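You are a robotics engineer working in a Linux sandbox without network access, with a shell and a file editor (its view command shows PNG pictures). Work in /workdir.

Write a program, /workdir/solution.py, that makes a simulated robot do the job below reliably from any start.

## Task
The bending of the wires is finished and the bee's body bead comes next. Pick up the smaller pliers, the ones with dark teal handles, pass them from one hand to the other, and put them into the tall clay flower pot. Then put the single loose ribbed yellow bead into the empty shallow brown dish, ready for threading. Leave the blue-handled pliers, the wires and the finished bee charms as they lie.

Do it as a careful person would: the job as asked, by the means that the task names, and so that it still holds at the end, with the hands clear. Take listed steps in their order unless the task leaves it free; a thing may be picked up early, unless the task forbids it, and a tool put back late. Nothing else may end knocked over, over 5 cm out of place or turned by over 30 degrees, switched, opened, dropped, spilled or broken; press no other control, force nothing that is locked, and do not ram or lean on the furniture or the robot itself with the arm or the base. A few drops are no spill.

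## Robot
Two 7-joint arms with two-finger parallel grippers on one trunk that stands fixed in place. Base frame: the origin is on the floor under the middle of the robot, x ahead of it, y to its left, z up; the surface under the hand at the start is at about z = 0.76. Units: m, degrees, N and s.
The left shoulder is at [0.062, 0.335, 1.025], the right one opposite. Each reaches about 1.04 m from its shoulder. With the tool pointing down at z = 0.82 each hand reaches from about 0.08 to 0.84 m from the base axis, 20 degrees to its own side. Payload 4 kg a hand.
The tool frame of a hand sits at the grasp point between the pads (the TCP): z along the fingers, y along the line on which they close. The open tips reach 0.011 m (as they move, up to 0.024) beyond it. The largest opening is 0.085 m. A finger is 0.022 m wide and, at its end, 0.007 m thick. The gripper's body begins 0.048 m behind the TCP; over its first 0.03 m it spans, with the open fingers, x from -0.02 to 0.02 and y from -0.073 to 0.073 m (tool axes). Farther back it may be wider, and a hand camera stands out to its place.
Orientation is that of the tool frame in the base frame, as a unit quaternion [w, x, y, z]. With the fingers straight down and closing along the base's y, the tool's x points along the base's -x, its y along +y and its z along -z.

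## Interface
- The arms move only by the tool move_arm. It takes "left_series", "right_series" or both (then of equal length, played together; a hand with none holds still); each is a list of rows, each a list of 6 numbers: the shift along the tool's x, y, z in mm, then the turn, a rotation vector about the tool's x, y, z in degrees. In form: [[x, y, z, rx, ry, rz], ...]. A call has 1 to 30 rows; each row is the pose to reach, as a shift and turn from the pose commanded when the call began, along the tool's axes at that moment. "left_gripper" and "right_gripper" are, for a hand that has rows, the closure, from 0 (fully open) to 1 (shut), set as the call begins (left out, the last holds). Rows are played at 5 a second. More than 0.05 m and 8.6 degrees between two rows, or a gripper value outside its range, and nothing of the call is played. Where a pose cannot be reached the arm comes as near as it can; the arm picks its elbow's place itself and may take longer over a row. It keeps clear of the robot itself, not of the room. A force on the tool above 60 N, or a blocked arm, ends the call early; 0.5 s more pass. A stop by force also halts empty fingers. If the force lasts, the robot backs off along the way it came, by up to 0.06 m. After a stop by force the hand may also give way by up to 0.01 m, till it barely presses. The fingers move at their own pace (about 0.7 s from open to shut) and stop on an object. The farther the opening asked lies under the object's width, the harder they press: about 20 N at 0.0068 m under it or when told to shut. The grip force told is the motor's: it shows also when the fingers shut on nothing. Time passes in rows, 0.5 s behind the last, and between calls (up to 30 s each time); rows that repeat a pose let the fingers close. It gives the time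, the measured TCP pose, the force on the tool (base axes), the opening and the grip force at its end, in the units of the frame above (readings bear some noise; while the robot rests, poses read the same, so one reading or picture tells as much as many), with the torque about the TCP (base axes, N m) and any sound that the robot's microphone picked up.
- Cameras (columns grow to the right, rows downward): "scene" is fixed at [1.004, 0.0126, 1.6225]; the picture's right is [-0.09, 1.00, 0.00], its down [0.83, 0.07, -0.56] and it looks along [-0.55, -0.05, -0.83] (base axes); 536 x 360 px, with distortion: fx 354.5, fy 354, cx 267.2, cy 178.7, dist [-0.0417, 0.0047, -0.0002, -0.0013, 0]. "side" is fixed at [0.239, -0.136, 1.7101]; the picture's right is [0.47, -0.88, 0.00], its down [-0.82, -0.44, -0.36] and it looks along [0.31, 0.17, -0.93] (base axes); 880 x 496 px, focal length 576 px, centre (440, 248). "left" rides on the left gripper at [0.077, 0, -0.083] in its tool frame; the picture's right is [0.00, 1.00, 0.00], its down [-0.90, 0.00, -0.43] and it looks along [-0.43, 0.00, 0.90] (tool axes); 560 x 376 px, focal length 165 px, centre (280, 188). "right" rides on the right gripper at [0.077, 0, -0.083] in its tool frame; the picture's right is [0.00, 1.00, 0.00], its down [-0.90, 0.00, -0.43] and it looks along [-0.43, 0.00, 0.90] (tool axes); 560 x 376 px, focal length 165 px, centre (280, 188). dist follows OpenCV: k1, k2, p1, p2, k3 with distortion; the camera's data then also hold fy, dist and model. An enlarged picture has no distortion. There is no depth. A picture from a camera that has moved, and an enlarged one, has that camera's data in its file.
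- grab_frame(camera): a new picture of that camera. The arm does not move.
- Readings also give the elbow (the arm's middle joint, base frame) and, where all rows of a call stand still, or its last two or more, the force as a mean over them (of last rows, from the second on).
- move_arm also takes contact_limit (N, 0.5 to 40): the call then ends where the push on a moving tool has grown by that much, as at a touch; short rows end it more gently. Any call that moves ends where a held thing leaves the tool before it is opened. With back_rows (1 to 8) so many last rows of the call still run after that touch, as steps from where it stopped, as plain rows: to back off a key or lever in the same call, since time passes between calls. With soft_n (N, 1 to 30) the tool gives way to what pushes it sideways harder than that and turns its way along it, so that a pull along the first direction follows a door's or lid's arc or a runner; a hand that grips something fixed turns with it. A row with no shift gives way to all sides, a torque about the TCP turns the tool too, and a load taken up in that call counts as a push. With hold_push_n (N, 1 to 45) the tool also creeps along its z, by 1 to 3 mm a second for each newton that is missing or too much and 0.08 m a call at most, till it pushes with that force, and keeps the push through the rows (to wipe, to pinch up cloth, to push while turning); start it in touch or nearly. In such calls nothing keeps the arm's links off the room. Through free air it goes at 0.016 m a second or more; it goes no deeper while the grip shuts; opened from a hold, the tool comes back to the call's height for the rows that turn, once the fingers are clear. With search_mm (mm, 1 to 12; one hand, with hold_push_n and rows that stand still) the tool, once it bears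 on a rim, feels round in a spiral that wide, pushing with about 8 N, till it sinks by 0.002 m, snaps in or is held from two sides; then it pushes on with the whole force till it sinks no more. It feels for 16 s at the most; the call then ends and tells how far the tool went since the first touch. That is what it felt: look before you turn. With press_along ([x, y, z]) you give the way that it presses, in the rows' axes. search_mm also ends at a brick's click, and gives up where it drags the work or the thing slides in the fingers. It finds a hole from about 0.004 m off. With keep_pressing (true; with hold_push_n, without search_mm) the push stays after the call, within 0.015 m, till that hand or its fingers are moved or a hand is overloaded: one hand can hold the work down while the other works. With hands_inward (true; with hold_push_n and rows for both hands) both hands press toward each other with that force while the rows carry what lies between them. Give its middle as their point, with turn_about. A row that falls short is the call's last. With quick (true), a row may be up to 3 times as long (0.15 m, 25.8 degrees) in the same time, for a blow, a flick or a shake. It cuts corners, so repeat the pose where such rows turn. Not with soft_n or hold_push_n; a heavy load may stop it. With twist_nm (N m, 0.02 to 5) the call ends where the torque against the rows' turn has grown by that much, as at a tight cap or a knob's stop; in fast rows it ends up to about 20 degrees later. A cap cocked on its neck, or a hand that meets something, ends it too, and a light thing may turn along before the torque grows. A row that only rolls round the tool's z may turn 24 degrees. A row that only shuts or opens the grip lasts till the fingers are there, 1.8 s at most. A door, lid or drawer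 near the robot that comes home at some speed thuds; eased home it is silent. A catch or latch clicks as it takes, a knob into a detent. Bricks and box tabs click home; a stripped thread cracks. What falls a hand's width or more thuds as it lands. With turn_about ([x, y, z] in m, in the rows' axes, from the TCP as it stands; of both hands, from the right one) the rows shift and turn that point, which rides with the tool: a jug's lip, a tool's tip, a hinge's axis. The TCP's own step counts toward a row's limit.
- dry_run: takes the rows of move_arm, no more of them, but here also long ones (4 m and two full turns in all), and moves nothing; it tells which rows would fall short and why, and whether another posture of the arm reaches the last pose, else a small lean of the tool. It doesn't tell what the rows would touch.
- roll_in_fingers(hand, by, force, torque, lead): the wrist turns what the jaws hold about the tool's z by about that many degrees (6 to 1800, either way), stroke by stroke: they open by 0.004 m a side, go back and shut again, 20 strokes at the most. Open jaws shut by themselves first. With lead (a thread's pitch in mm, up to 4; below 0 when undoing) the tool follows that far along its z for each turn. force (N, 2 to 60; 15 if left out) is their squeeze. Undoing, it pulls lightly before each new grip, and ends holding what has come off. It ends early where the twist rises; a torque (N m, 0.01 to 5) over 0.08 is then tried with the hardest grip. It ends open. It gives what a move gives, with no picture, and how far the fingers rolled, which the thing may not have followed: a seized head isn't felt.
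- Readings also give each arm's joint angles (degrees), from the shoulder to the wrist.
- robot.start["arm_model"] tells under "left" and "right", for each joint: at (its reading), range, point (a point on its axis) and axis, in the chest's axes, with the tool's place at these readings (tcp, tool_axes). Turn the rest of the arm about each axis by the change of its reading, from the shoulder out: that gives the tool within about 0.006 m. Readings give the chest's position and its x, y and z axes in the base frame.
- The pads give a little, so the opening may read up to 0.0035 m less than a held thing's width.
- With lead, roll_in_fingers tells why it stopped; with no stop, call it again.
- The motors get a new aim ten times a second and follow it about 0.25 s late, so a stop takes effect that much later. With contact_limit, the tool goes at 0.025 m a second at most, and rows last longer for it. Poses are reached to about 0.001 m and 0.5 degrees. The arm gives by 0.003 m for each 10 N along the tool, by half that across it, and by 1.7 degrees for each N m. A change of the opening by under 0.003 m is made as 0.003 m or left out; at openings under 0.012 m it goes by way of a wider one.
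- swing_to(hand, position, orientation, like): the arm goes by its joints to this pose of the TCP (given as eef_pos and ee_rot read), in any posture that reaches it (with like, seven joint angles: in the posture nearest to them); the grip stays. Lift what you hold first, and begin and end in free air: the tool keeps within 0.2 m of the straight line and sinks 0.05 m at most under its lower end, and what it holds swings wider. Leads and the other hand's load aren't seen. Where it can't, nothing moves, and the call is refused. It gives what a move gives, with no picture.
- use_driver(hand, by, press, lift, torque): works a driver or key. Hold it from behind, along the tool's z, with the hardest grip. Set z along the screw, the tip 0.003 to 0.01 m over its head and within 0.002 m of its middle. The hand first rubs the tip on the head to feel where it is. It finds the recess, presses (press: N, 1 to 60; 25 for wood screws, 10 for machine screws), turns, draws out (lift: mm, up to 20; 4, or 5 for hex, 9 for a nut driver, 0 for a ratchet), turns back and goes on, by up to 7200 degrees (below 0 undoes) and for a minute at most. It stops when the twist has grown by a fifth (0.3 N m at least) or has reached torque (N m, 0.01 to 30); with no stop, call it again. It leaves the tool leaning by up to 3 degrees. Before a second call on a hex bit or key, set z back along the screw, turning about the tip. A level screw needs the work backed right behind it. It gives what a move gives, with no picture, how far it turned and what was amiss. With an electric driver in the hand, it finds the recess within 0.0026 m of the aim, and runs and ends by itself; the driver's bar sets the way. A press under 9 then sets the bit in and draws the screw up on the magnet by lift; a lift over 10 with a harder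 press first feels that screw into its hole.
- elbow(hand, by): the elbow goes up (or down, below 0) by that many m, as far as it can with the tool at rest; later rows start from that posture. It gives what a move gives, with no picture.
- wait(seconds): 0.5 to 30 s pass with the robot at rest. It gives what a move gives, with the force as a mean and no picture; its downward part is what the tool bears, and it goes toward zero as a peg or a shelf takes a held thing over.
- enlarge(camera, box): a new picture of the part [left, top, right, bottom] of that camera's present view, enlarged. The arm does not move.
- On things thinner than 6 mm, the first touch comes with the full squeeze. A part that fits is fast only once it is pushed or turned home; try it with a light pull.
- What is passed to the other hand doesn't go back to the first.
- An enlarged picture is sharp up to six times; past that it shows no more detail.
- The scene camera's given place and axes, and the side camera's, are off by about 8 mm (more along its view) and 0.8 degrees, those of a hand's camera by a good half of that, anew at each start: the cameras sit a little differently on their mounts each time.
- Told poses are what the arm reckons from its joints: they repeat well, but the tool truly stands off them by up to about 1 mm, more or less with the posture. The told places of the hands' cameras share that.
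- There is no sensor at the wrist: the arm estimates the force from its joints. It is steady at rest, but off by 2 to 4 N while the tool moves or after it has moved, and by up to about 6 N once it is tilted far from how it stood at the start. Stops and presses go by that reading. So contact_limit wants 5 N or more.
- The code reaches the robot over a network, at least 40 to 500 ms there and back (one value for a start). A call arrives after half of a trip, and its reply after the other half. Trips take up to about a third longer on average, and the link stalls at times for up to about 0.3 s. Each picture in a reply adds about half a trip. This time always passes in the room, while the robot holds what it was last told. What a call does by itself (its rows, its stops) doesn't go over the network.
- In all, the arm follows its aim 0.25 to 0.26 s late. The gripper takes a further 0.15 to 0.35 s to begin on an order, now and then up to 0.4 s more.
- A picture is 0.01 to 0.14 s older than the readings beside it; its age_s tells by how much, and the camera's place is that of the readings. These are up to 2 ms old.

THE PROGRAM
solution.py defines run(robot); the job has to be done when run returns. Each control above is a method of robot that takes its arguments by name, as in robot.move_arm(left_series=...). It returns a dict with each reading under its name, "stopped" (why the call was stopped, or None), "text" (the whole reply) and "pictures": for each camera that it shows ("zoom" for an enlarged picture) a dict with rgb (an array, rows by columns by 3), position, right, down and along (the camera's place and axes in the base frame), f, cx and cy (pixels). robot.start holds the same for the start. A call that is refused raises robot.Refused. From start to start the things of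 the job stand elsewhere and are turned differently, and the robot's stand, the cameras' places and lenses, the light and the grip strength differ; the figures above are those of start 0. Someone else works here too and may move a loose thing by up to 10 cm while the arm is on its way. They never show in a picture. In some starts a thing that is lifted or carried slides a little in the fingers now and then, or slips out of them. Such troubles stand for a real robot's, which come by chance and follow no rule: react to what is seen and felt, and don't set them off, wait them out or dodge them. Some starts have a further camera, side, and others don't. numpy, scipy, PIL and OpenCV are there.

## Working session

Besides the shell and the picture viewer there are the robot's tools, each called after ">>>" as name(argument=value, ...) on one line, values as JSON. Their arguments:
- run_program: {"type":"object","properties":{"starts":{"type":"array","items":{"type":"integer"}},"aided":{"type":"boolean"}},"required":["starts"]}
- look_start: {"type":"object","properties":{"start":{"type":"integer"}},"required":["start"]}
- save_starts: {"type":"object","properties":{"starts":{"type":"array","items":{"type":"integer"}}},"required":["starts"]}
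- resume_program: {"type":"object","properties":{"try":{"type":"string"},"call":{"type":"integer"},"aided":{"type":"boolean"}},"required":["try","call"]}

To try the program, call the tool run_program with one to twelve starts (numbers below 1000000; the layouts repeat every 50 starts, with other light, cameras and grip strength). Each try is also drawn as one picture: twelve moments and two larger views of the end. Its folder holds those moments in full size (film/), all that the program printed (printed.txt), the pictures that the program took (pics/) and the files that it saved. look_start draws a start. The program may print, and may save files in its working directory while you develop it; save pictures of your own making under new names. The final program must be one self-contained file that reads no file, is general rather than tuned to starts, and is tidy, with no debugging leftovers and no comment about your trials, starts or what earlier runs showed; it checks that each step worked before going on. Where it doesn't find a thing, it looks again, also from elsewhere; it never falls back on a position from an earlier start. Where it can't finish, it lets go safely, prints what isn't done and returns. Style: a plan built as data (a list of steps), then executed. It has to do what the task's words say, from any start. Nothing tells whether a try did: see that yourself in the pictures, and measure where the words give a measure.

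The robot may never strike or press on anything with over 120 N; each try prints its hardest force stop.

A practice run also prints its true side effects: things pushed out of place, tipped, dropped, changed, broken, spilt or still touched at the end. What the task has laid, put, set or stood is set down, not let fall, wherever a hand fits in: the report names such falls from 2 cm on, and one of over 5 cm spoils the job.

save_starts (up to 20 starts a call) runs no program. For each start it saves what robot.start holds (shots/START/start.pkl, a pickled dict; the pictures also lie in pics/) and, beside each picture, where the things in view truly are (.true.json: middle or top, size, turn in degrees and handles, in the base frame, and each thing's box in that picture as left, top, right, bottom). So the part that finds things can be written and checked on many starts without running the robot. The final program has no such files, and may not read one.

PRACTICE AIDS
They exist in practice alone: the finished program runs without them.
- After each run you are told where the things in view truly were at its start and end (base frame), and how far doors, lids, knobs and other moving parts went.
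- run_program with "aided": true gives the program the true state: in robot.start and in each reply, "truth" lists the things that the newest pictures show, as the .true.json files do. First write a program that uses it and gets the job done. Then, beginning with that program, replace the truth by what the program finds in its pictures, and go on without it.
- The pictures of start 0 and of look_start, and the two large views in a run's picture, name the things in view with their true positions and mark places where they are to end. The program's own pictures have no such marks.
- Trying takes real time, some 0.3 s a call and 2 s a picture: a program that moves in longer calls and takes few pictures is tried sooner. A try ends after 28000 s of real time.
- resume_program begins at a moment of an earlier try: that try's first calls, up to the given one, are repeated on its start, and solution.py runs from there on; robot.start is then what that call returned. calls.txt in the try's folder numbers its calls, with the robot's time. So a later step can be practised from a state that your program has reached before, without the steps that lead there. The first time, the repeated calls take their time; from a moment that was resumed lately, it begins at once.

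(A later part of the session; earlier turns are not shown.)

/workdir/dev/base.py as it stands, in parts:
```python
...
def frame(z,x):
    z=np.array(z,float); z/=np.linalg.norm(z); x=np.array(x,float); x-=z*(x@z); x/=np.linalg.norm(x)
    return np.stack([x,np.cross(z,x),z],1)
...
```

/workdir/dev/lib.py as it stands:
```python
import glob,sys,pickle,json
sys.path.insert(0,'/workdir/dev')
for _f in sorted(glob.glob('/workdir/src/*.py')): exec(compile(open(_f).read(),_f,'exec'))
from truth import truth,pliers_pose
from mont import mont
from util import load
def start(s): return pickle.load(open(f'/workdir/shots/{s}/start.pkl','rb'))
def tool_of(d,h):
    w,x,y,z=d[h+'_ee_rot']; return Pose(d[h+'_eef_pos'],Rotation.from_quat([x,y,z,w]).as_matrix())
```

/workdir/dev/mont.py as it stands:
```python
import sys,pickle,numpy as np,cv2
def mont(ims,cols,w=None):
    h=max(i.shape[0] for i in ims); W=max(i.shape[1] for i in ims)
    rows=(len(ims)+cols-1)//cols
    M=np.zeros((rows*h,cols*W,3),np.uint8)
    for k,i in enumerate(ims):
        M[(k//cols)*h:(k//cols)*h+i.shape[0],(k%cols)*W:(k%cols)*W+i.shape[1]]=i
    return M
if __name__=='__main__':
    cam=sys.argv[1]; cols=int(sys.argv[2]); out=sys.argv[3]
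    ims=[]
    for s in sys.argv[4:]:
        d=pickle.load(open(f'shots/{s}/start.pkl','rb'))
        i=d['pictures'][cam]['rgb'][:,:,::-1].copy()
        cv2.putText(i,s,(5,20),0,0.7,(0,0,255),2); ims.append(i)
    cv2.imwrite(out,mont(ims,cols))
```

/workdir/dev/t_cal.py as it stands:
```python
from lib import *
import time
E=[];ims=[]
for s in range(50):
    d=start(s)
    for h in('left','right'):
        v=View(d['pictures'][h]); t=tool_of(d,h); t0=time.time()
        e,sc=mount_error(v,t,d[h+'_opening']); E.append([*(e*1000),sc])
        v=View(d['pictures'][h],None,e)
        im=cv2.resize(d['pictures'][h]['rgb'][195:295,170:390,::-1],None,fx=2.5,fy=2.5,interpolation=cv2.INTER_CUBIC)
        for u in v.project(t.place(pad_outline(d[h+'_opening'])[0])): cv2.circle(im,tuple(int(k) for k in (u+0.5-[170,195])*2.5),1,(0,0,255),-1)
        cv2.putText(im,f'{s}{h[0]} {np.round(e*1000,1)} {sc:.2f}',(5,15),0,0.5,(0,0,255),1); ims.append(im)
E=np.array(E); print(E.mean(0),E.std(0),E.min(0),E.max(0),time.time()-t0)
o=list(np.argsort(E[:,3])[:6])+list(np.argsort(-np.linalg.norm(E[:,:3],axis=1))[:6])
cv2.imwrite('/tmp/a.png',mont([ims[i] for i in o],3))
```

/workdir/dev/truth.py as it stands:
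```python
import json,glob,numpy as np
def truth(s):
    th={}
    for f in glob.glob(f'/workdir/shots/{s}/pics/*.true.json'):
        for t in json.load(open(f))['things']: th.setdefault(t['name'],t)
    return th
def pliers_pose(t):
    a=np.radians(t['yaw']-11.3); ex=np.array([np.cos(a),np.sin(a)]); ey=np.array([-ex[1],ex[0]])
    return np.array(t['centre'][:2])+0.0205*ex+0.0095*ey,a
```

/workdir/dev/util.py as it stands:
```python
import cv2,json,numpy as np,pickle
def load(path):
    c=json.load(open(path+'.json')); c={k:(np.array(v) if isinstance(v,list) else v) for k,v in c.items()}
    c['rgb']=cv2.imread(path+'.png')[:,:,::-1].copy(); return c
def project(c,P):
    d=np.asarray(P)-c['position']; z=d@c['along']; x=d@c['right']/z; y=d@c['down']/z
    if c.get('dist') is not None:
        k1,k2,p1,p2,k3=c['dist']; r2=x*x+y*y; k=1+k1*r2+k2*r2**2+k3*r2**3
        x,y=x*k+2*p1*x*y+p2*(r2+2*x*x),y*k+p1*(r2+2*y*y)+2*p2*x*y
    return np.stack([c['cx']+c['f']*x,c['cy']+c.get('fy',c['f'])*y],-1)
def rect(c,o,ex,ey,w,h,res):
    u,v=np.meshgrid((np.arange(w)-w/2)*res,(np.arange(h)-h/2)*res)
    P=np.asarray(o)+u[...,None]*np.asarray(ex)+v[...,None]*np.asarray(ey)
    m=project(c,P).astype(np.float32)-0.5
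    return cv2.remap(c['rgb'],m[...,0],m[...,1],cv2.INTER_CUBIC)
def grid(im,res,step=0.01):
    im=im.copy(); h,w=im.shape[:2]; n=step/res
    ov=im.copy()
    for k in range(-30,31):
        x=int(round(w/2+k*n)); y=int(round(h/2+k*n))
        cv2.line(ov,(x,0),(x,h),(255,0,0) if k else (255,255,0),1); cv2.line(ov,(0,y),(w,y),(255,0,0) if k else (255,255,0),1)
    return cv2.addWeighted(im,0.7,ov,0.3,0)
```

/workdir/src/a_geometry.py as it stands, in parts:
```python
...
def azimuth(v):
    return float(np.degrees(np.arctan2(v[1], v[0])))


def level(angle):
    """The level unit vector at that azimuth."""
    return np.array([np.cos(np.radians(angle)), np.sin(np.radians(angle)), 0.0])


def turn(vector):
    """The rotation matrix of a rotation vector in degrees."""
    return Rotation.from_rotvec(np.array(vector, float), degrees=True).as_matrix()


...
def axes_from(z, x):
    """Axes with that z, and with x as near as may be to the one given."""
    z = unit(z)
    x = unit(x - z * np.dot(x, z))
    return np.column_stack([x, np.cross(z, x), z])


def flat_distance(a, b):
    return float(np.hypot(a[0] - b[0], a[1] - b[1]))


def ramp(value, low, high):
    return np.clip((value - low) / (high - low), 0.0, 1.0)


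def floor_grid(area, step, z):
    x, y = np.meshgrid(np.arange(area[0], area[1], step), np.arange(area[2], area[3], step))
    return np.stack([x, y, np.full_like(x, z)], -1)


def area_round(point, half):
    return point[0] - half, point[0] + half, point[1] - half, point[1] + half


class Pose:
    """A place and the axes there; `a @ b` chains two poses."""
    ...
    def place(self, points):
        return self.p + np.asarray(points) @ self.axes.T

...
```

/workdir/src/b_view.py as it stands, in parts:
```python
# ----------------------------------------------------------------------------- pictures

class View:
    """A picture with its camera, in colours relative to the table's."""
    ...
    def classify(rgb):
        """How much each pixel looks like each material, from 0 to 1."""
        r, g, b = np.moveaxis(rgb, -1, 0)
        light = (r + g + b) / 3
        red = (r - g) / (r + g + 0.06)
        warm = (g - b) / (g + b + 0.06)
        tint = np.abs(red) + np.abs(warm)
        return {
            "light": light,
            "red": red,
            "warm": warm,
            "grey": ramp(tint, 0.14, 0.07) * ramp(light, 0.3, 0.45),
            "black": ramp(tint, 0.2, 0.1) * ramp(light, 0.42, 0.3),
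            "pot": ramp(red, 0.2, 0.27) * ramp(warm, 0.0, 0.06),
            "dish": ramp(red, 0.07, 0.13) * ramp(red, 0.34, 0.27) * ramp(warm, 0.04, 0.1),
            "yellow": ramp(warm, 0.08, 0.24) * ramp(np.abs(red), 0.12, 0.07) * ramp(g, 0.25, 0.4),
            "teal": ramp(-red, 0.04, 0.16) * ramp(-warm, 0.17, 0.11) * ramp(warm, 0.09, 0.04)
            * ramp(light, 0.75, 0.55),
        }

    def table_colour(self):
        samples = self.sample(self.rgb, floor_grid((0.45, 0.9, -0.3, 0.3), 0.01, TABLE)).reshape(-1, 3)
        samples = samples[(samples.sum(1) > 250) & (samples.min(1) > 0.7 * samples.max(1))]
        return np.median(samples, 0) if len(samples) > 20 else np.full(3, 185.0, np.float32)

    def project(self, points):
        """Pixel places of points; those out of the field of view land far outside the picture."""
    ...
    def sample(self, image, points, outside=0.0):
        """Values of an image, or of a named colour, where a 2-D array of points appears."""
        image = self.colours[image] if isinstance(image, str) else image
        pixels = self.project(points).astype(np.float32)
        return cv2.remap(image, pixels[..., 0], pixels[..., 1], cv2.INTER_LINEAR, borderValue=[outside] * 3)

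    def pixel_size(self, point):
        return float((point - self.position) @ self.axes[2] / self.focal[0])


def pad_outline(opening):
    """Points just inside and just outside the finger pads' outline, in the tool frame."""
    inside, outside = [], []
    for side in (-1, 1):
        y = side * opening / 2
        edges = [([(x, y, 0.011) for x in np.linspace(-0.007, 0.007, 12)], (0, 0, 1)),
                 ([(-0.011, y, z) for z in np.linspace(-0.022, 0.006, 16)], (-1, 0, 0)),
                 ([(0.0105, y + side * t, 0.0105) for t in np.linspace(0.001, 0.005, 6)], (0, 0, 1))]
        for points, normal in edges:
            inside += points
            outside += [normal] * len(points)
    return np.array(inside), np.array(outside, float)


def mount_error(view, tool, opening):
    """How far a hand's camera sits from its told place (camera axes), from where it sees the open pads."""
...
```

```bash
cd /workdir; cat > dev/t_sfm.py <<'E'
from lib import *
res={}
for s in (0,16,48,49):
    out=pickle.load(open(f'/workdir/runs/007_start{s}/cal.pkl','rb')); d=start(s)
    for h in('right','left'):
        vs=[View(o[2],np.float32([185]*3)) for o in out if o[0]=='sfm' and o[1]==h]
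        c=np.array([0.55,0.42,0.76]) if h=='left' else np.array([0.52,-0.36,0.76])
        g=floor_grid(area_round(c,0.15),0.0006,0.76); sift=cv2.SIFT_create(contrastThreshold=0.01); F=[]
        for v in vs:
            im=v.sample('light',g); m=cv2.erode(((v.sample('grey',g)>0.5)).astype(np.uint8),np.ones((21,21)))
            hp=cv2.GaussianBlur(im,(0,0),1.2)/(cv2.GaussianBlur(im,(0,0),8)+1e-3)
            F.append((hp-1,m))
        M=[]
        for i in range(len(vs)):
            for j in range(i):
                for y in range(60,440,40):
                    for x in range(60,440,40):
                        if F[i][1][y-20:y+20,x-20:x+20].min()<1 or F[j][1][y-25:y+25,x-25:x+25].min()<1: continue
                        r=cv2.matchTemplate(F[j][0][y-55:y+55,x-55:x+55],F[i][0][y-20:y+20,x-20:x+20],cv2.TM_CCOEFF_NORMED)
                        _,mx,_,(a,b)=cv2.minMaxLoc(r)
                        if mx>0.6 and 0<a<70 and 0<b<70:
                            sub=lambda l,c,r:0.5*(l-r)/(l-2*c+r)
                            dx=a-35+sub(*r[b,a-1:a+2]); dy=b-35+sub(*r[b-1:b+2,a])
                            M.append((i,j,vs[i].project(g[y,x]),vs[j].project(g[y,x]+np.array([dx,dy,0])*0.0006)))
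        I=np.array([m[0] for m in M]);J=np.array([m[1] for m in M]);U=np.array([m[2] for m in M]);V=np.array([m[3] for m in M])
        A=np.array([v.axes for v in vs]);P=np.array([v.position for v in vs]);f=vs[0].focal;cc=vs[0].centre
        def hit(x,I,U):
            r=np.column_stack([(U-cc)/f,np.ones(len(U))])@turn(x[3:6]).T
            r=np.einsum('ni,nij->nj',r,A[I]); p=P[I]+np.einsum('i,nij->nj',x[:3]/1000,A[I])
            return (p+r*((0.76-p[:,2])/r[:,2])[:,None])[:,:2]*1000
        r=least_squares(lambda x:np.r_[(hit(x,I,U)-hit(x,J,V)).ravel(),x[3:]*0.5],np.zeros(6),loss='cauchy',f_scale=0.5)
        e,sc=mount_error(View(d['pictures'][h]),tool_of(d,h),d[h+'_opening'])
        print(s,h,len(M),np.round(r.x,2),'med',np.median(np.abs(r.fun)).round(2),'pads',np.round(e*1000,1))
        res[s,h]=r.x
pickle.dump(res,open('/workdir/dev/sfm.pkl','wb'))
ims=[]
for s,h in((0,'right'),(0,'left'),(16,'right'),(16,'left'),(48,'right'),(49,'left')):
    out=pickle.load(open(f'/workdir/runs/007_start{s}/cal.pkl','rb')); o=[o for o in out if o[0]=='pads' and o[1]==h][1]
    v=View(o[2],np.float32([185]*3),res[s,h][:3]/1000); v.axes=turn(res[s,h][3:]).T@v.axes
    im=o[2]['rgb'][:,:,::-1].copy()
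    for u in v.project(Pose(*o[3]).place(pad_outline(o[4])[0])): cv2.circle(im,tuple(int(round(k)) for k in u),1,(0,0,255),-1)
    ims.append(im[:280])
cv2.imwrite('/tmp/a.png',mont(ims,3))
E
python3 dev/t_sfm.py
```

```text
0 right 791 [-1.76  1.76  1.19 -0.09 -0.02 -0.53] med 0.11 pads [-1.   2.4  3.4]
0 left 729 [ 0.5   0.65 -7.34 -0.08 -0.21  0.33] med 0.13 pads [-0.6  1.4 -7.6]
16 right 393 [ 2.36 -2.44 11.73  0.11 -0.49  0.6 ] med 0.17 pads [ 0.6 -2.  12.4]
16 left 798 [-4.79 -1.84  1.49 -0.49  0.05 -0.76] med 0.42 pads [-4.2 -0.2  2. ]
48 right 740 [ -5.94  -2.46 -12.41  -0.15   0.12   0.43] med 0.17 pads [-6.  -1.  -9.8]
48 left 263 [ 0.52 -2.54  4.82  0.05 -0.4   0.18] med 0.06 pads [-0.  -2.6  5.8]
49 right 767 [ 3.    0.78 -2.38 -0.32 -0.17  0.17] med 0.07 pads [ 2.4  3.  -2. ]
49 left 731 [-3.45 -0.37 11.52  0.24 -0.12 -0.07] med 0.24 pads [-3.6 -0.8 12.6]
```

View /tmp/a.png

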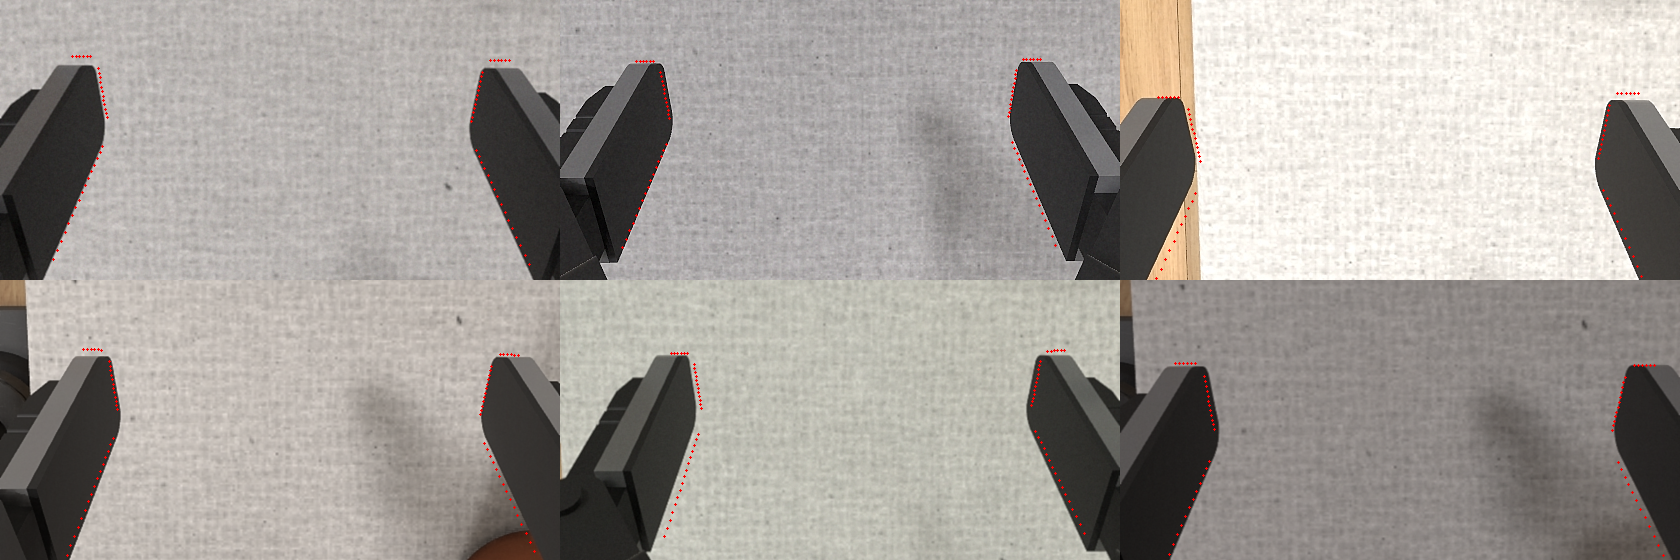

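```bash
cd /workdir; sed -i 's/(\[(0.0105, y + side \* t, 0.0105) for t in np.linspace(0.001, 0.005, 6)\], (0, 0, 1))\]/([(0.0098, y + side * t, 0.0095) for t in np.linspace(0.001, 0.005, 6)], (0.8, 0, 0.6))]/' src/b_view.py; python3 dev/t_cal.py; python3 - <<'E'
import sys; sys.path.insert(0,'dev')
from lib import *
res=pickle.load(open('dev/sfm.pkl','rb'))
D=[]
for (s,h),x in res.items():
    d=start(s); out=pickle.load(open(f'/workdir/runs/007_start{s}/cal.pkl','rb')); o=[o for o in out if o[0]=='pads' and o[1]==h][0]
    v=View(d['pictures'][h])
    e,_=mount_error(v,tool_of(d,h),d[h+'_opening']); e2,_=mount_error(View(o[2],v.white),Pose(*o[3]),o[4])
    print(s,h,np.round(x[:3],1),np.round(e*1000,1),np.round(e2*1000,1)); D.append(np.r_[e*1000-x[:3],e2*1000-x[:3]])
print(np.mean(D,0),np.std(D,0))
# shapes of pot and dish from a near-level view, and the handles' middle line
import util
c=load('runs/005_start0/pics/031_scene')
c=load('runs/004_start0/pics/016_zoom'); v=View(c,np.float32([190,188,186]))
a=-131-11.3; P=Pose([0.714,-0.126,0.765],axes_from(UP,level(a)))
P=Pose(P.place([(1482-1350)*0.0002,(300-232)*0.0002,0]),P.axes)
u,w=np.meshgrid(np.arange(-.09,.05,.0001),np.arange(-.05,.05,.0001))
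m=v.sample('teal',P.place(np.stack([u,w,0*u],-1)))>0.4
m=cv2.morphologyEx(m.astype(np.uint8),cv2.MORPH_CLOSE,np.ones((25,25)))>0
for U in (-.021,-.024,-.03,-.04,-.05,-.055,-.06,-.07,-.078,-.082):
    k=int((U+.09)/.0001); col=w[:,k][m[:,k]]*1000
    p,n=col[col>0],col[col<0]
    if len(p) and len(n): print(U,np.round([p.min(),p.max(),n.max(),n.min(),(p.min()+p.max()-n.min()-n.max())/4],1))
print(u[m].min(),u[m].max())
ims=[]
c=load('runs/005_start0/pics/029_zoom')
for n,cen in (('runs/004_start0/pics/012_zoom',[.56,.066,.872]),('runs/004_start0/pics/012_zoom',[.56,.066,.768]),('runs/004_start0/pics/008_zoom',[.51,-.166,.781]),('runs/004_start0/pics/008_zoom',[.51,-.166,.765])):
    im=util.rect(load(n),cen,[0,-1,0],[-1,0,0],400,400,0.0004); im=(255*(im/255.)**0.6).astype(np.uint8)
    ims.append(util.grid(im,0.0004)[:,:,::-1])
cv2.imwrite('/tmp/a.png',mont(ims,4))
E
```

```text
[-0.226      -0.254       2.194       0.40260144] [3.01485058 2.74705005 4.88879985 0.06101799] [-7.4        -6.6        -9.8         0.26691521] [ 8.2         7.6        12.6         0.61074861] 0.19664239883422852
0 right [-1.8  1.8  1.2] [-1.   2.2  3.4] [-1.   2.2  2.2]
0 left [ 0.5  0.6 -7.3] [-0.6  0.8 -7.2] [-0.8  1.  -8. ]
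16 right [ 2.4 -2.4 11.7] [ 0.6 -2.2 12.4] [ 0.4 -2.2 12.2]
16 left [-4.8 -1.8  1.5] [-4.2 -0.8  2. ] [-4.4 -0.6  0.6]
48 right [ -5.9  -2.5 -12.4] [-6.  -1.4 -9.8] [ -6.   -1.4 -11.2]
48 left [ 0.5 -2.5  4.8] [-0.  -3.   5.8] [-0.2 -2.8  5.2]
49 right [ 3.   0.8 -2.4] [ 2.2  2.4 -1.8] [ 2.2  2.6 -3.2]
49 left [-3.4 -0.4 11.5] [-3.6 -1.2 12.6] [-3.8 -1.  11.6]
[-0.38114854  0.40736421  1.0975528  -0.50614854  0.53236421  0.0975528 ] [0.7915288  0.76666805 0.81059754 0.82941266 0.75570778 0.76548792]
-0.021 [ 13.3  15.7 -12.9 -17.3  14.8]
-0.024 [  9.   17.7  -9.1 -19.   13.7]
-0.03 [ 13.   21.8 -12.9 -23.3  17.8]
-0.04 [ 19.2  28.4 -19.1 -29.6  24.1]
-0.05 [ 24.3  33.4 -24.5 -33.9  29. ]
-0.055 [ 26.2  35.1 -26.4 -35.8  30.9]
-0.06 [ 27.5  35.9 -27.9 -36.6  32. ]
-0.07 [ 28.3  36.5 -29.  -36.9  32.7]
-0.078 [ 27.5  35.8 -28.3 -36.1  31.9]
-0.082 [ 30.   33.8 -30.1 -34.   32. ]
-0.08259999999999978 -0.018699999999997954
```

View /tmp/a.png

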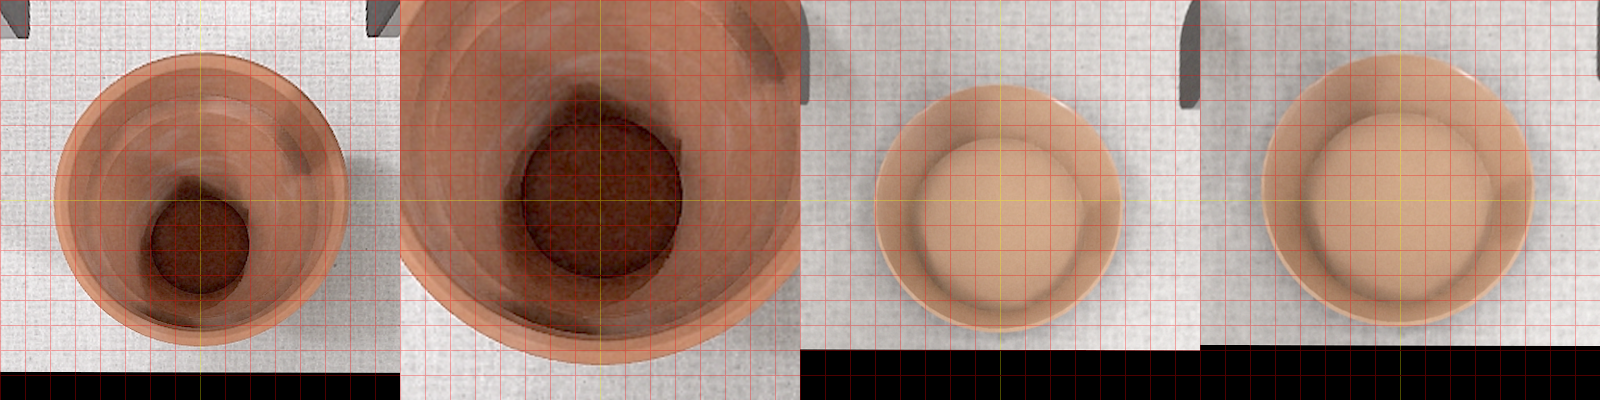

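```bash
cd /workdir; cat > src/c_find.py <<'E'
# ----------------------------------------------------------------------------- finding things

# A thing as seen: its place, the azimuth of its long axis, and how well the picture fits (0 to 1).
Sighting = namedtuple("Sighting", "p heading score")
# A round vessel: the name of its colour and its outer circles (height, radius), the rim first.
Vessel = namedtuple("Vessel", "colour circles")
POT = Vessel("pot", ((0.112, 0.061), (0.086, 0.058), (0.0, 0.040)))
DISH = Vessel("dish", ((0.021, 0.050), (0.0, 0.040)))
POT_RIM, POT_FLOOR, POT_MOUTH = TABLE + 0.112, TABLE + 0.007, 0.052
DISH_FLOOR, DISH_FLOOR_RADIUS = TABLE + 0.005, 0.036
BEAD_RADIUS, BEAD_HALF_LENGTH = 0.0055, 0.010

# The pliers' frame lies in the joint: x towards the nose, z across the flat side. Lines of the half
# on the +y side, with the pliers sprung open.
SPRUNG_OPEN = 22.6
HANDLE_LINE = np.array([(-22.8, 13.0), (-30, 17.8), (-40, 24.1), (-50, 29.0), (-55, 30.9), (-60, 32.0),
                        (-70, 32.7), (-79, 31.9)]) / 1000
METAL_LINE = np.array([(-20, 11.3), (-8, 4.5), (0, 0), (10, -4.5), (29, -8.3), (45, -9.7)]) / 1000
HANDLE_RADIUS = 0.0044
PLIERS_HEIGHT = TABLE + 0.005


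def pliers_line(line, side, opening=SPRUNG_OPEN, count=40):
    """Evenly spaced points of one half's line, in the pliers' frame."""
    way = np.r_[0, np.cumsum(np.linalg.norm(np.diff(line, axis=0), axis=1))]
    at = np.linspace(0, way[-1], count)
    points = np.column_stack([np.interp(at, way, line[:, 0]), np.interp(at, way, line[:, 1]), np.zeros(count)])
    return points @ turn(UP * (SPRUNG_OPEN - opening) / 2).T * [1, side, 1]


def both_halves(line, opening=SPRUNG_OPEN, count=40):
    return np.vstack([pliers_line(line, side, opening, count) for side in (1, -1)])


def pliers_body(opening=SPRUNG_OPEN):
    return np.vstack([both_halves(HANDLE_LINE, opening, 14), both_halves(METAL_LINE, opening, 14)])


def lying(sighting):
    return Pose(sighting.p, axes_from(UP, level(sighting.heading)))


def peaks(scores, radius, count):
    """Indices of the highest well-separated peaks of a 2-D array."""
    scores = scores.astype(np.float32)
    for _ in range(count):
        row, column = np.unravel_index(np.argmax(scores), scores.shape)
        if scores[row, column] <= 0:
            return
        yield row, column
        cv2.circle(scores, (int(column), int(row)), radius, 0.0, -1)


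def outline_fit(view, vessel, centres, margin):
    """For each centre, the share of the vessel's outline that parts its colour from another."""
    normals = np.array([level(a) for a in range(0, 360, 12)])
    rim = TABLE + vessel.circles[0][0]
    outline = None
    for height, radius in vessel.circles:
        circle = (centres + UP * height)[:, None] + radius * normals
        scale = (view.position[2] - rim) / (view.position[2] - TABLE - height)
        circle = view.position + (circle - view.position) * scale
        further = True if outline is None else ((circle - outline) * normals).sum(-1, keepdims=True) > 0
        outline = np.where(further, circle, circle if outline is None else outline)
    inside, outside = outline - margin * normals, outline + margin * normals
    shown = 1 - np.maximum(view.sample("black", inside, 1.0), view.sample("black", outside, 1.0))
    edge = view.sample(vessel.colour, inside) * (1 - view.sample(vessel.colour, outside))
    return (edge * shown).sum(1) / np.maximum(shown.sum(1), 0.7 * len(normals))


def find_vessel(view, area, vessel):
    grid = floor_grid(area, 0.007, TABLE)
    scores = outline_fit(view, vessel, grid.reshape(-1, 3), 0.006).reshape(grid.shape[:2])
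    found = []
    for index in peaks(scores, 10, 3):
        near = floor_grid(area_round(grid[index], 0.01), 0.001, TABLE).reshape(-1, 3)
        fit = outline_fit(view, vessel, near, 0.005) + outline_fit(view, vessel, near, 0.002)
        found.append(Sighting(near[fit > 0.97 * fit.max() - 1e-6].mean(0), 0.0, float(scores[index])))
    return found


def find_pot(view, area):
    return find_vessel(view, area, POT)


def find_dish(view, area):
    return find_vessel(view, area, DISH)


def find_pliers(view, area):
    """Pliers lying on the table, by their dark shape and the colour of their handles."""
    step, half, middle = 0.002, 42, np.array([-0.02, 0.0, 0.0])
    grid = floor_grid(area, step, PLIERS_HEIGHT)
    light = view.sample("light", grid)
    ground = cv2.morphologyEx(light, cv2.MORPH_CLOSE, cv2.getStructuringElement(cv2.MORPH_ELLIPSE, (13, 13)))
    dark = cv2.GaussianBlur(np.maximum(1 - (light + 0.1) / (ground + 0.1) - 0.1, 0), (0, 0), 1.0)
    dark = cv2.copyMakeBorder(dark, half, half, half, half, cv2.BORDER_CONSTANT)
    disc = cv2.circle(np.zeros((2 * half + 1,) * 2, np.float32), (half, half), half - 6, 1.0, -1)
    energy = np.sqrt(np.maximum(cv2.matchTemplate(dark * dark, disc, cv2.TM_CCORR), 0) + 1.0)
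    headings, fits = np.arange(0, 360, 8), []
    for heading in headings:
        shape = np.zeros_like(disc)
        for line, shade in ((METAL_LINE, 0.6), (HANDLE_LINE, 1.0)):
            for x, y, _ in (both_halves(line) - middle) @ turn(UP * heading).T / step + half:
                cv2.circle(shape, (int(x * 16), int(y * 16)), 30, shade, -1, shift=4)
        shape = cv2.GaussianBlur(shape, (0, 0), 1.0)
        shape -= disc * shape.sum() / disc.sum()
        fits.append(cv2.matchTemplate(dark, shape / np.linalg.norm(shape), cv2.TM_CCORR) / energy)
    fits, found = np.array(fits), []
    for row, column in peaks(fits.max(0), 25, 6):
        heading = float(headings[np.argmax(fits[:, row, column])])
        seen = Sighting(grid[row, column] - turn(UP * heading) @ middle, heading, 0.0)
        handles = lying(seen).place(both_halves(HANDLE_LINE))[None]
        red, warm = (float(np.median(view.sample(name, handles))) for name in ("red", "warm"))
        teal = ramp(-red, 0.0, 0.03) * ramp(warm - 0.7 * red, -0.04, 0.0)
        found.append(seen._replace(score=float(fits[:, row, column].max() * (0.3 + 0.7 * teal))))
    return found


def find_bead(view, area, height=TABLE + BEAD_RADIUS):
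    """Yellow blobs of the bead's size; one with a black head at its end is a bee charm's body."""
    step = 0.001 if area[1] - area[0] > 0.4 else 0.0005
    grid = floor_grid(area, step, height)
    mask = (view.sample("yellow", grid) > 0.35).astype(np.uint8)
    mask = cv2.morphologyEx(mask, cv2.MORPH_CLOSE, np.ones((5, 5), np.uint8))
    found = []
    for contour in cv2.findContours(mask, cv2.RETR_EXTERNAL, cv2.CHAIN_APPROX_SIMPLE)[0]:
        m = cv2.moments(cv2.convexHull(contour))
        if m["m00"] * step ** 2 < 3e-5:
            continue
        p = grid[0, 0] + np.array([m["m10"], m["m01"], 0.0]) / m["m00"] * step
        slope = (view.position - p)[:2] / (view.position - p)[2]
        spread = np.array([[m["mu20"], m["mu11"]], [m["mu11"], m["mu02"]]]) / m["m00"] * step ** 2
        values, vectors = np.linalg.eigh(4 * spread - np.outer(slope, slope) * BEAD_RADIUS ** 2)
        half_width, half_length = np.sqrt(np.maximum(values, 0))
        misfit = np.hypot(half_width - BEAD_RADIUS, half_length - BEAD_HALF_LENGTH)
        heading = azimuth(vectors[:, 1])
        blurred = view.pixel_size(p) > 0.0012
        ends = range(0, 360, 30) if blurred else (0, 180)
        spot = floor_grid(area_round(p, 0.0026), 0.0013, height).reshape(-1, 3)
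        heads = view.sample("light", np.array([spot + 0.014 * level(heading + a) for a in ends]), 1.0).mean(1)
        ring = view.sample("light", np.array([[p + 0.028 * level(a) for a in range(0, 360, 15)]]), 1.0)
        loose = ramp(heads.min() / max(np.median(ring), 0.05), 0.5, 0.7)
        size = ramp(misfit, 0.005 + 1.5 * view.pixel_size(p), 0.002)
        found.append(Sighting(p, heading, float(size * (0.2 + 0.8 * loose))))
    return found


E
cat > dev/t_find.py <<'E'
from lib import *
import time,collections
cams=sys.argv[1].split(','); st=collections.defaultdict(list); tm=collections.Counter()
for s in range(50):
    d=start(s); T=truth(s)
    tp={'pot':T['clay plant pot']['centre'],'dish':T['bead dish']['centre'],'bead':T['ribbed bead']['centre'],'pliers':pliers_pose(T['round nose pliers'])[0]}
    for cam in cams:
        v=View(d['pictures'][cam])
        if cam in('left','right'): v=View(d['pictures'][cam],v.white,mount_error(v,tool_of(d,cam),d[cam+'_opening'])[0])
        for n,f in(('pot',find_pot),('dish',find_dish),('bead',find_bead),('pliers',find_pliers)):
            t0=time.time(); F=f(v,WORK_AREA); tm[n]+=time.time()-t0
            g=[x for x in F if flat_distance(x.p,tp[n])<0.055]; b=[x for x in F if flat_distance(x.p,tp[n])>=0.055]
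            g=max(g,key=lambda x:x.score,default=None); b=max(b,key=lambda x:x.score,default=None)
            gs,bs=(g.score if g else 0),(b.score if b else 0)
            st[cam,n].append((gs,bs,flat_distance(g.p,tp[n]) if g else np.nan))
            if bs>max(gs*0.8,0.4) or (gs<0.45 and cam=='scene'): print(s,cam,n,'true %.2f other %.2f'%(gs,bs),b and np.round(b.p,2))
for k,v in st.items(): print(k,np.round(np.nanpercentile(v,[0,10,50,90,100],axis=0),3).T.tolist())
print({k:round(v/50/len(cams),2) for k,v in tm.items()})
E
python3 dev/t_find.py scene,side,right
```

```text
2 right bead true 0.39 other 0.56 [ 0.74 -0.5   0.77]
4 right bead true 0.00 other 0.65 [0.34 0.39 0.77]
5 scene dish true 0.53 other 0.49 [0.72 0.19 0.76]
5 scene bead true 1.00 other 0.84 [0.3  0.39 0.77]
5 right bead true 0.90 other 0.76 [0.43 0.   0.77]
6 right bead true 0.00 other 0.53 [ 0.84 -0.36  0.77]
9 scene bead true 1.00 other 1.00 [ 0.39 -0.34  0.77]
10 right dish true 0.61 other 0.53 [0.48 0.23 0.76]
13 scene dish true 0.59 other 0.55 [0.33 0.17 0.76]
15 right bead true 0.00 other 0.50 [ 0.73 -0.31  0.77]
16 scene dish true 0.59 other 0.52 [0.66 0.23 0.76]
18 right bead true 0.00 other 0.92 [0.4  0.03 0.77]
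19 right bead true 0.22 other 0.59 [ 0.79 -0.41  0.77]
21 right dish true 0.49 other 0.43 [0.5  0.28 0.76]
22 scene dish true 0.65 other 0.53 [0.62 0.23 0.76]
22 scene bead true 1.00 other 1.00 [0.24 0.02 0.77]
23 scene pot true 0.43 other 0.16 [0.59 0.24 0.76]
23 scene dish true 0.58 other 0.53 [0.66 0.15 0.76]
23 scene bead true 0.55 other 0.88 [ 0.34 -0.04  0.77]
23 side bead true 0.54 other 1.00 [ 0.37 -0.11  0.77]
23 right dish true 0.00 other 0.52 [0.66 0.17 0.76]
23 right bead true 0.09 other 0.86 [ 0.41 -0.05  0.77]
25 scene dish true 0.55 other 0.45 [0.54 0.22 0.76]
26 right bead true 0.35 other 0.67 [ 0.8  -0.55  0.77]
27 scene dish true 0.74 other 0.61 [0.64 0.32 0.76]
28 scene dish true 0.57 other 0.52 [0.59 0.32 0.76]
28 right pliers true 0.37 other 0.53 [0.95 0.59 0.76]
30 right bead true 0.00 other 0.54 [ 0.79 -0.5   0.77]
31 scene bead true 1.00 other 1.00 [0.33 0.46 0.77]
32 scene pot true 0.42 other 0.19 [0.6  0.34 0.76]
32 right pliers true 0.23 other 0.40 [0.89 0.52 0.76]
33 right dish true 0.70 other 0.68 [0.48 0.26 0.76]
41 scene bead true 1.00 other 0.85 [0.34 0.44 0.77]
42 right bead true 0.83 other 0.71 [0.39 0.36 0.77]
43 scene dish true 0.58 other 0.56 [0.67 0.17 0.76]
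45 scene dish true 0.66 other 0.58 [0.46 0.15 0.76]
45 right pliers true 0.51 other 0.53 [0.94 0.59 0.76]
46 side bead true 1.00 other 0.96 [1.14 0.18 0.77]
47 scene bead true 1.00 other 1.00 [0.31 0.29 0.77]
47 right bead true 0.00 other 0.46 [ 0.84 -0.31  0.77]
48 right dish true 0.58 other 0.53 [0.58 0.35 0.76]
48 right bead true 0.00 other 0.47 [ 0.74 -0.5   0.77]
49 scene dish true 0.63 other 0.51 [0.61 0.12 0.76]
('scene', 'pot') [[0.416, 0.501, 0.608, 0.772, 0.831], [0.0, 0.108, 0.151, 0.208, 0.328], [0.001, 0.006, 0.016, 0.031, 0.039]]
('scene', 'dish') [[0.521, 0.582, 0.729, 0.974, 1.0], [0.312, 0.419, 0.498, 0.563, 0.606], [0.002, 0.008, 0.018, 0.027, 0.044]]
('scene', 'bead') [[0.546, 0.998, 1.0, 1.0, 1.0], [0.0, 0.176, 0.2, 0.849, 1.0], [0.002, 0.008, 0.015, 0.025, 0.033]]
('scene', 'pliers') [[0.743, 0.764, 0.799, 0.822, 0.839], [0.142, 0.336, 0.491, 0.509, 0.513], [0.002, 0.007, 0.014, 0.028, 0.037]]
('side', 'pot') [[0.458, 0.639, 0.797, 0.866, 0.922], [0.052, 0.062, 0.076, 0.099, 0.14], [0.001, 0.002, 0.007, 0.013, 0.019]]
('side', 'dish') [[0.837, 0.965, 0.998, 1.0, 1.0], [0.342, 0.384, 0.403, 0.48, 0.529], [0.001, 0.004, 0.008, 0.013, 0.016]]
('side', 'bead') [[0.537, 1.0, 1.0, 1.0, 1.0], [0.0, 0.193, 0.2, 0.421, 1.0], [0.001, 0.003, 0.007, 0.013, 0.018]]
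('side', 'pliers') [[0.722, 0.769, 0.808, 0.831, 0.842], [0.144, 0.173, 0.493, 0.512, 0.526], [0.001, 0.002, 0.007, 0.014, 0.019]]
('right', 'pot') [[0.174, 0.426, 0.52, 0.666, 0.834], [0.08, 0.167, 0.214, 0.277, 0.363], [0.001, 0.003, 0.008, 0.016, 0.025]]
('right', 'dish') [[0.0, 0.663, 0.904, 0.982, 0.998], [0.363, 0.478, 0.534, 0.587, 0.683], [0.0, 0.001, 0.003, 0.006, 0.017]]
('right', 'bead') [[0.0, 0.0, 0.184, 0.886, 1.0], [0.119, 0.167, 0.22, 0.648, 0.916], [0.001, 0.002, 0.004, 0.008, 0.01]]
('right', 'pliers') [[0.0, 0.228, 0.5, 0.764, 0.805], [0.163, 0.165, 0.189, 0.318, 0.534], [0.001, 0.003, 0.006, 0.011, 0.023]]
{'pot': 0.35, 'dish': 0.3, 'bead': 0.08, 'pliers': 0.32}
```

```bash
cd /workdir; cat > dev/t_chroma.py <<'E'
from lib import *
import collections
C=collections.defaultdict(list)
for s in range(50):
    d=start(s); T=truth(s)
    for cam in ('scene','side','right'):
        v=View(d['pictures'][cam])
        if cam in('left','right'): v=View(d['pictures'][cam],v.white,mount_error(v,tool_of(d,cam),d[cam+'_opening'])[0])
        def add(n,P):
            P=np.array(P)[None]; a=np.stack([v.sample(k,P,np.nan)[0] for k in('red','warm','light')],1); C[n].append(a[~np.isnan(a).any(1)])
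        ring=np.array([level(a) for a in range(0,360,15)])
        for n,f,tn,h,r in(('pot',find_pot,'clay plant pot',.112,.055),('dish',find_dish,'bead dish',.021,.044),('bead',find_bead,'ribbed bead',0,.002)):
            F=f(v,area_round(T[tn]['centre'],.06)); F=[x for x in F if x.score>0.45]
            if F: add(n,F[0].p+UP*h+r*ring)
        F=find_pliers(v,area_round(T['round nose pliers']['centre'],.12)); F=[x for x in F if x.score>0.6]
        if F: add('teal',lying(F[0]).place(both_halves(HANDLE_LINE,count=12)))
        if cam=='right': add('floor',floor_grid((0.2,0.5,-.7,-.3),.08,0).reshape(-1,3))
        if cam=='side': add('table',floor_grid((0.55,0.9,-.3,.3),.08,.76).reshape(-1,3))
im=np.full((700,900,3),255,np.uint8)
col={'pot':(0,0,200),'dish':(0,140,255),'floor':(200,0,200),'bead':(0,170,170),'teal':(150,150,0),'table':(0,0,0)}
for n,a in C.items():
    a=np.vstack(a); print(n,np.round(np.percentile(a,[2,10,50,90,98],axis=0),2).T.tolist())
    for r,w,l in a: cv2.circle(im,(int(400+r*1000),int(550-w*1000)),1,col[n],-1)
for k in np.arange(-.4,.6,.1): cv2.line(im,(int(400+k*1000),0),(int(400+k*1000),700),(200,200,200)); cv2.line(im,(0,int(550-k*1000)),(900,int(550-k*1000)),(200,200,200))
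cv2.imwrite('/tmp/a.png',im)
E
python3 dev/t_chroma.py
```

```text
pot [[0.2, 0.23, 0.27, 0.33, 0.36], [0.11, 0.14, 0.18, 0.26, 0.32], [0.19, 0.23, 0.4, 0.58, 0.66]]
dish [[0.06, 0.13, 0.16, 0.19, 0.2], [0.04, 0.11, 0.14, 0.17, 0.18], [0.42, 0.49, 0.65, 0.77, 0.87]]
bead [[-0.0, 0.01, 0.02, 0.03, 0.04], [0.18, 0.22, 0.29, 0.36, 0.4], [0.64, 0.74, 0.88, 0.99, 1.05]]
teal [[-0.23, -0.19, -0.11, -0.03, -0.01], [-0.03, -0.02, -0.01, 0.01, 0.03], [0.19, 0.22, 0.29, 0.39, 0.53]]
table [[-0.01, -0.0, 0.0, 0.01, 0.26], [-0.01, -0.01, 0.0, 0.01, 0.16], [0.3, 0.73, 1.0, 1.1, 1.15]]
floor [[-0.01, 0.0, 0.09, 0.11, 0.12], [-0.01, 0.0, 0.12, 0.15, 0.16], [0.54, 0.59, 0.71, 1.0, 1.11]]
```

View /tmp/a.png

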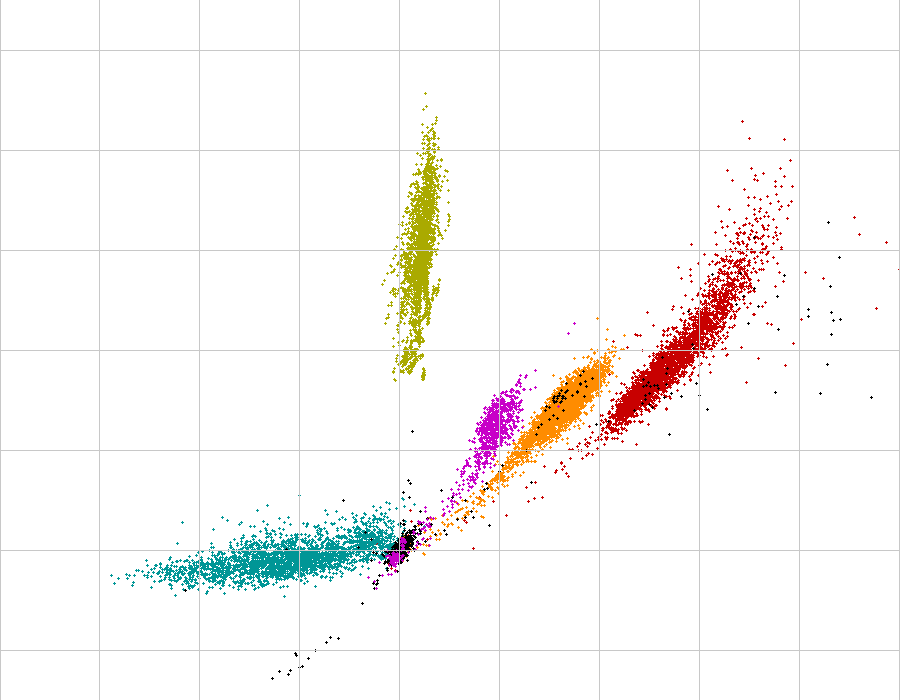

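```bash
cd /workdir; python3 - <<'E'
import re
s=open('src/b_view.py').read()
a=s.index('            "pot": ramp'); b=s.index('        }\n\n    def table_colour')
s=s[:a]+'''            "pot": clay,
            "dish": ramp(red, 0.06, 0.11) * ramp(warm - red, 0.025, 0.0) * (1 - clay),
            "yellow": ramp(warm - 2 * np.abs(red), 0.04, 0.18) * ramp(g, 0.2, 0.3),
            "teal": ramp(-red, 0.04, 0.12) * ramp(np.abs(warm), 0.09, 0.055) * ramp(light, 0.7, 0.5),
'''+s[b:]
s=s.replace("        tint = np.abs(red) + np.abs(warm)\n","        tint = np.abs(red) + np.abs(warm)\n        clay = ramp(red - 0.5 * warm, 0.115, 0.145)\n")
open('src/b_view.py','w').write(s)
s=open('src/c_find.py').read()
s=s.replace("ramp(warm - 0.7 * red, -0.04, 0.0)","ramp(warm - 0.4 * red, -0.04, -0.015)")
open('src/c_find.py','w').write(s)
E
python3 dev/t_find.py scene,side,right,left
```

```text
10 right bead true 0.00 other 0.42 [ 0.79 -0.4   0.77]
11 left pliers true 0.00 other 0.52 [0.82 0.49 0.76]
13 left pliers true 0.19 other 0.60 [1.02 0.42 0.76]
15 right bead true 0.07 other 0.53 [ 0.73 -0.31  0.77]
18 right bead true 0.56 other 0.63 [ 0.85 -0.37  0.77]
19 right bead true 0.70 other 0.58 [ 0.79 -0.41  0.77]
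21 left bead true 0.20 other 0.40 [ 0.74 -0.35  0.77]
21 left pliers true 0.00 other 0.49 [0.74 0.48 0.76]
22 left bead true 0.09 other 0.66 [ 0.78 -0.35  0.77]
23 left bead true 0.36 other 0.57 [ 0.84 -0.49  0.77]
26 right bead true 0.74 other 0.62 [ 0.8  -0.55  0.77]
26 left bead true 0.00 other 0.60 [ 0.79 -0.42  0.77]
28 right pliers true 0.37 other 0.53 [0.95 0.59 0.76]
29 left pliers true 0.00 other 0.61 [0.98 0.38 0.76]
30 right bead true 0.00 other 0.48 [ 0.79 -0.5   0.77]
32 right bead true 0.00 other 0.46 [ 0.79 -0.3   0.77]
32 right pliers true 0.23 other 0.40 [0.89 0.52 0.76]
32 left bead true 0.00 other 0.46 [ 0.79 -0.44  0.77]
33 left pliers true 0.00 other 0.55 [0.67 0.43 0.76]
40 left bead true 0.00 other 0.96 [ 0.84 -0.31  0.77]
43 left bead true 0.00 other 0.63 [ 0.78 -0.43  0.77]
45 right pliers true 0.51 other 0.53 [0.94 0.59 0.76]
46 side bead true 1.00 other 0.86 [1.14 0.18 0.77]
48 right bead true 0.00 other 0.62 [ 0.74 -0.36  0.77]
('scene', 'pot') [[0.471, 0.647, 0.9, 0.993, 1.0], [0.0, 0.101, 0.136, 0.163, 0.372], [0.003, 0.006, 0.015, 0.027, 0.036]]
('scene', 'dish') [[0.659, 0.696, 0.883, 0.991, 1.0], [0.147, 0.157, 0.242, 0.313, 0.491], [0.002, 0.008, 0.016, 0.028, 0.043]]
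('scene', 'bead') [[0.548, 0.957, 1.0, 1.0, 1.0], [0.0, 0.132, 0.185, 0.362, 0.635], [0.001, 0.007, 0.015, 0.025, 0.033]]
('scene', 'pliers') [[0.743, 0.764, 0.799, 0.822, 0.839], [0.142, 0.333, 0.491, 0.509, 0.513], [0.002, 0.007, 0.014, 0.028, 0.037]]
('side', 'pot') [[0.74, 0.928, 0.999, 1.0, 1.0], [0.05, 0.061, 0.067, 0.117, 0.167], [0.001, 0.003, 0.007, 0.012, 0.015]]
('side', 'dish') [[0.888, 0.959, 0.992, 1.0, 1.0], [0.117, 0.137, 0.208, 0.369, 0.454], [0.001, 0.004, 0.008, 0.013, 0.016]]
('side', 'bead') [[0.558, 1.0, 1.0, 1.0, 1.0], [0.0, 0.177, 0.192, 0.304, 0.862], [0.001, 0.003, 0.007, 0.013, 0.018]]
('side', 'pliers') [[0.722, 0.769, 0.808, 0.831, 0.842], [0.144, 0.173, 0.493, 0.512, 0.526], [0.001, 0.002, 0.007, 0.014, 0.019]]
('right', 'pot') [[0.457, 0.642, 0.79, 0.95, 0.981], [0.113, 0.141, 0.177, 0.22, 0.243], [0.0, 0.003, 0.006, 0.012, 0.02]]
('right', 'dish') [[0.34, 0.808, 0.974, 0.996, 1.0], [0.181, 0.214, 0.255, 0.347, 0.4], [0.0, 0.001, 0.003, 0.005, 0.015]]
('right', 'bead') [[0.0, 0.0, 0.62, 1.0, 1.0], [0.079, 0.131, 0.2, 0.512, 0.629], [0.0, 0.002, 0.004, 0.007, 0.01]]
('right', 'pliers') [[0.0, 0.228, 0.5, 0.764, 0.805], [0.163, 0.164, 0.176, 0.343, 0.534], [0.001, 0.003, 0.006, 0.011, 0.023]]
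('left', 'pot') [[0.295, 0.709, 0.888, 0.991, 1.0], [0.072, 0.099, 0.139, 0.18, 0.258], [0.0, 0.001, 0.003, 0.007, 0.011]]
('left', 'dish') [[0.638, 0.789, 0.92, 0.972, 0.997], [0.166, 0.187, 0.236, 0.322, 0.372], [0.0, 0.002, 0.004, 0.008, 0.01]]
('left', 'bead') [[0.0, 0.0, 0.2, 1.0, 1.0], [0.134, 0.158, 0.2, 0.503, 0.964], [0.0, 0.001, 0.004, 0.008, 0.012]]
('left', 'pliers') [[0.0, 0.0, 0.0, 0.54, 0.793], [0.155, 0.161, 0.176, 0.508, 0.61], [0.003, 0.004, 0.011, 0.036, 0.052]]
{'pot': 0.34, 'dish': 0.29, 'bead': 0.08, 'pliers': 0.31}
```

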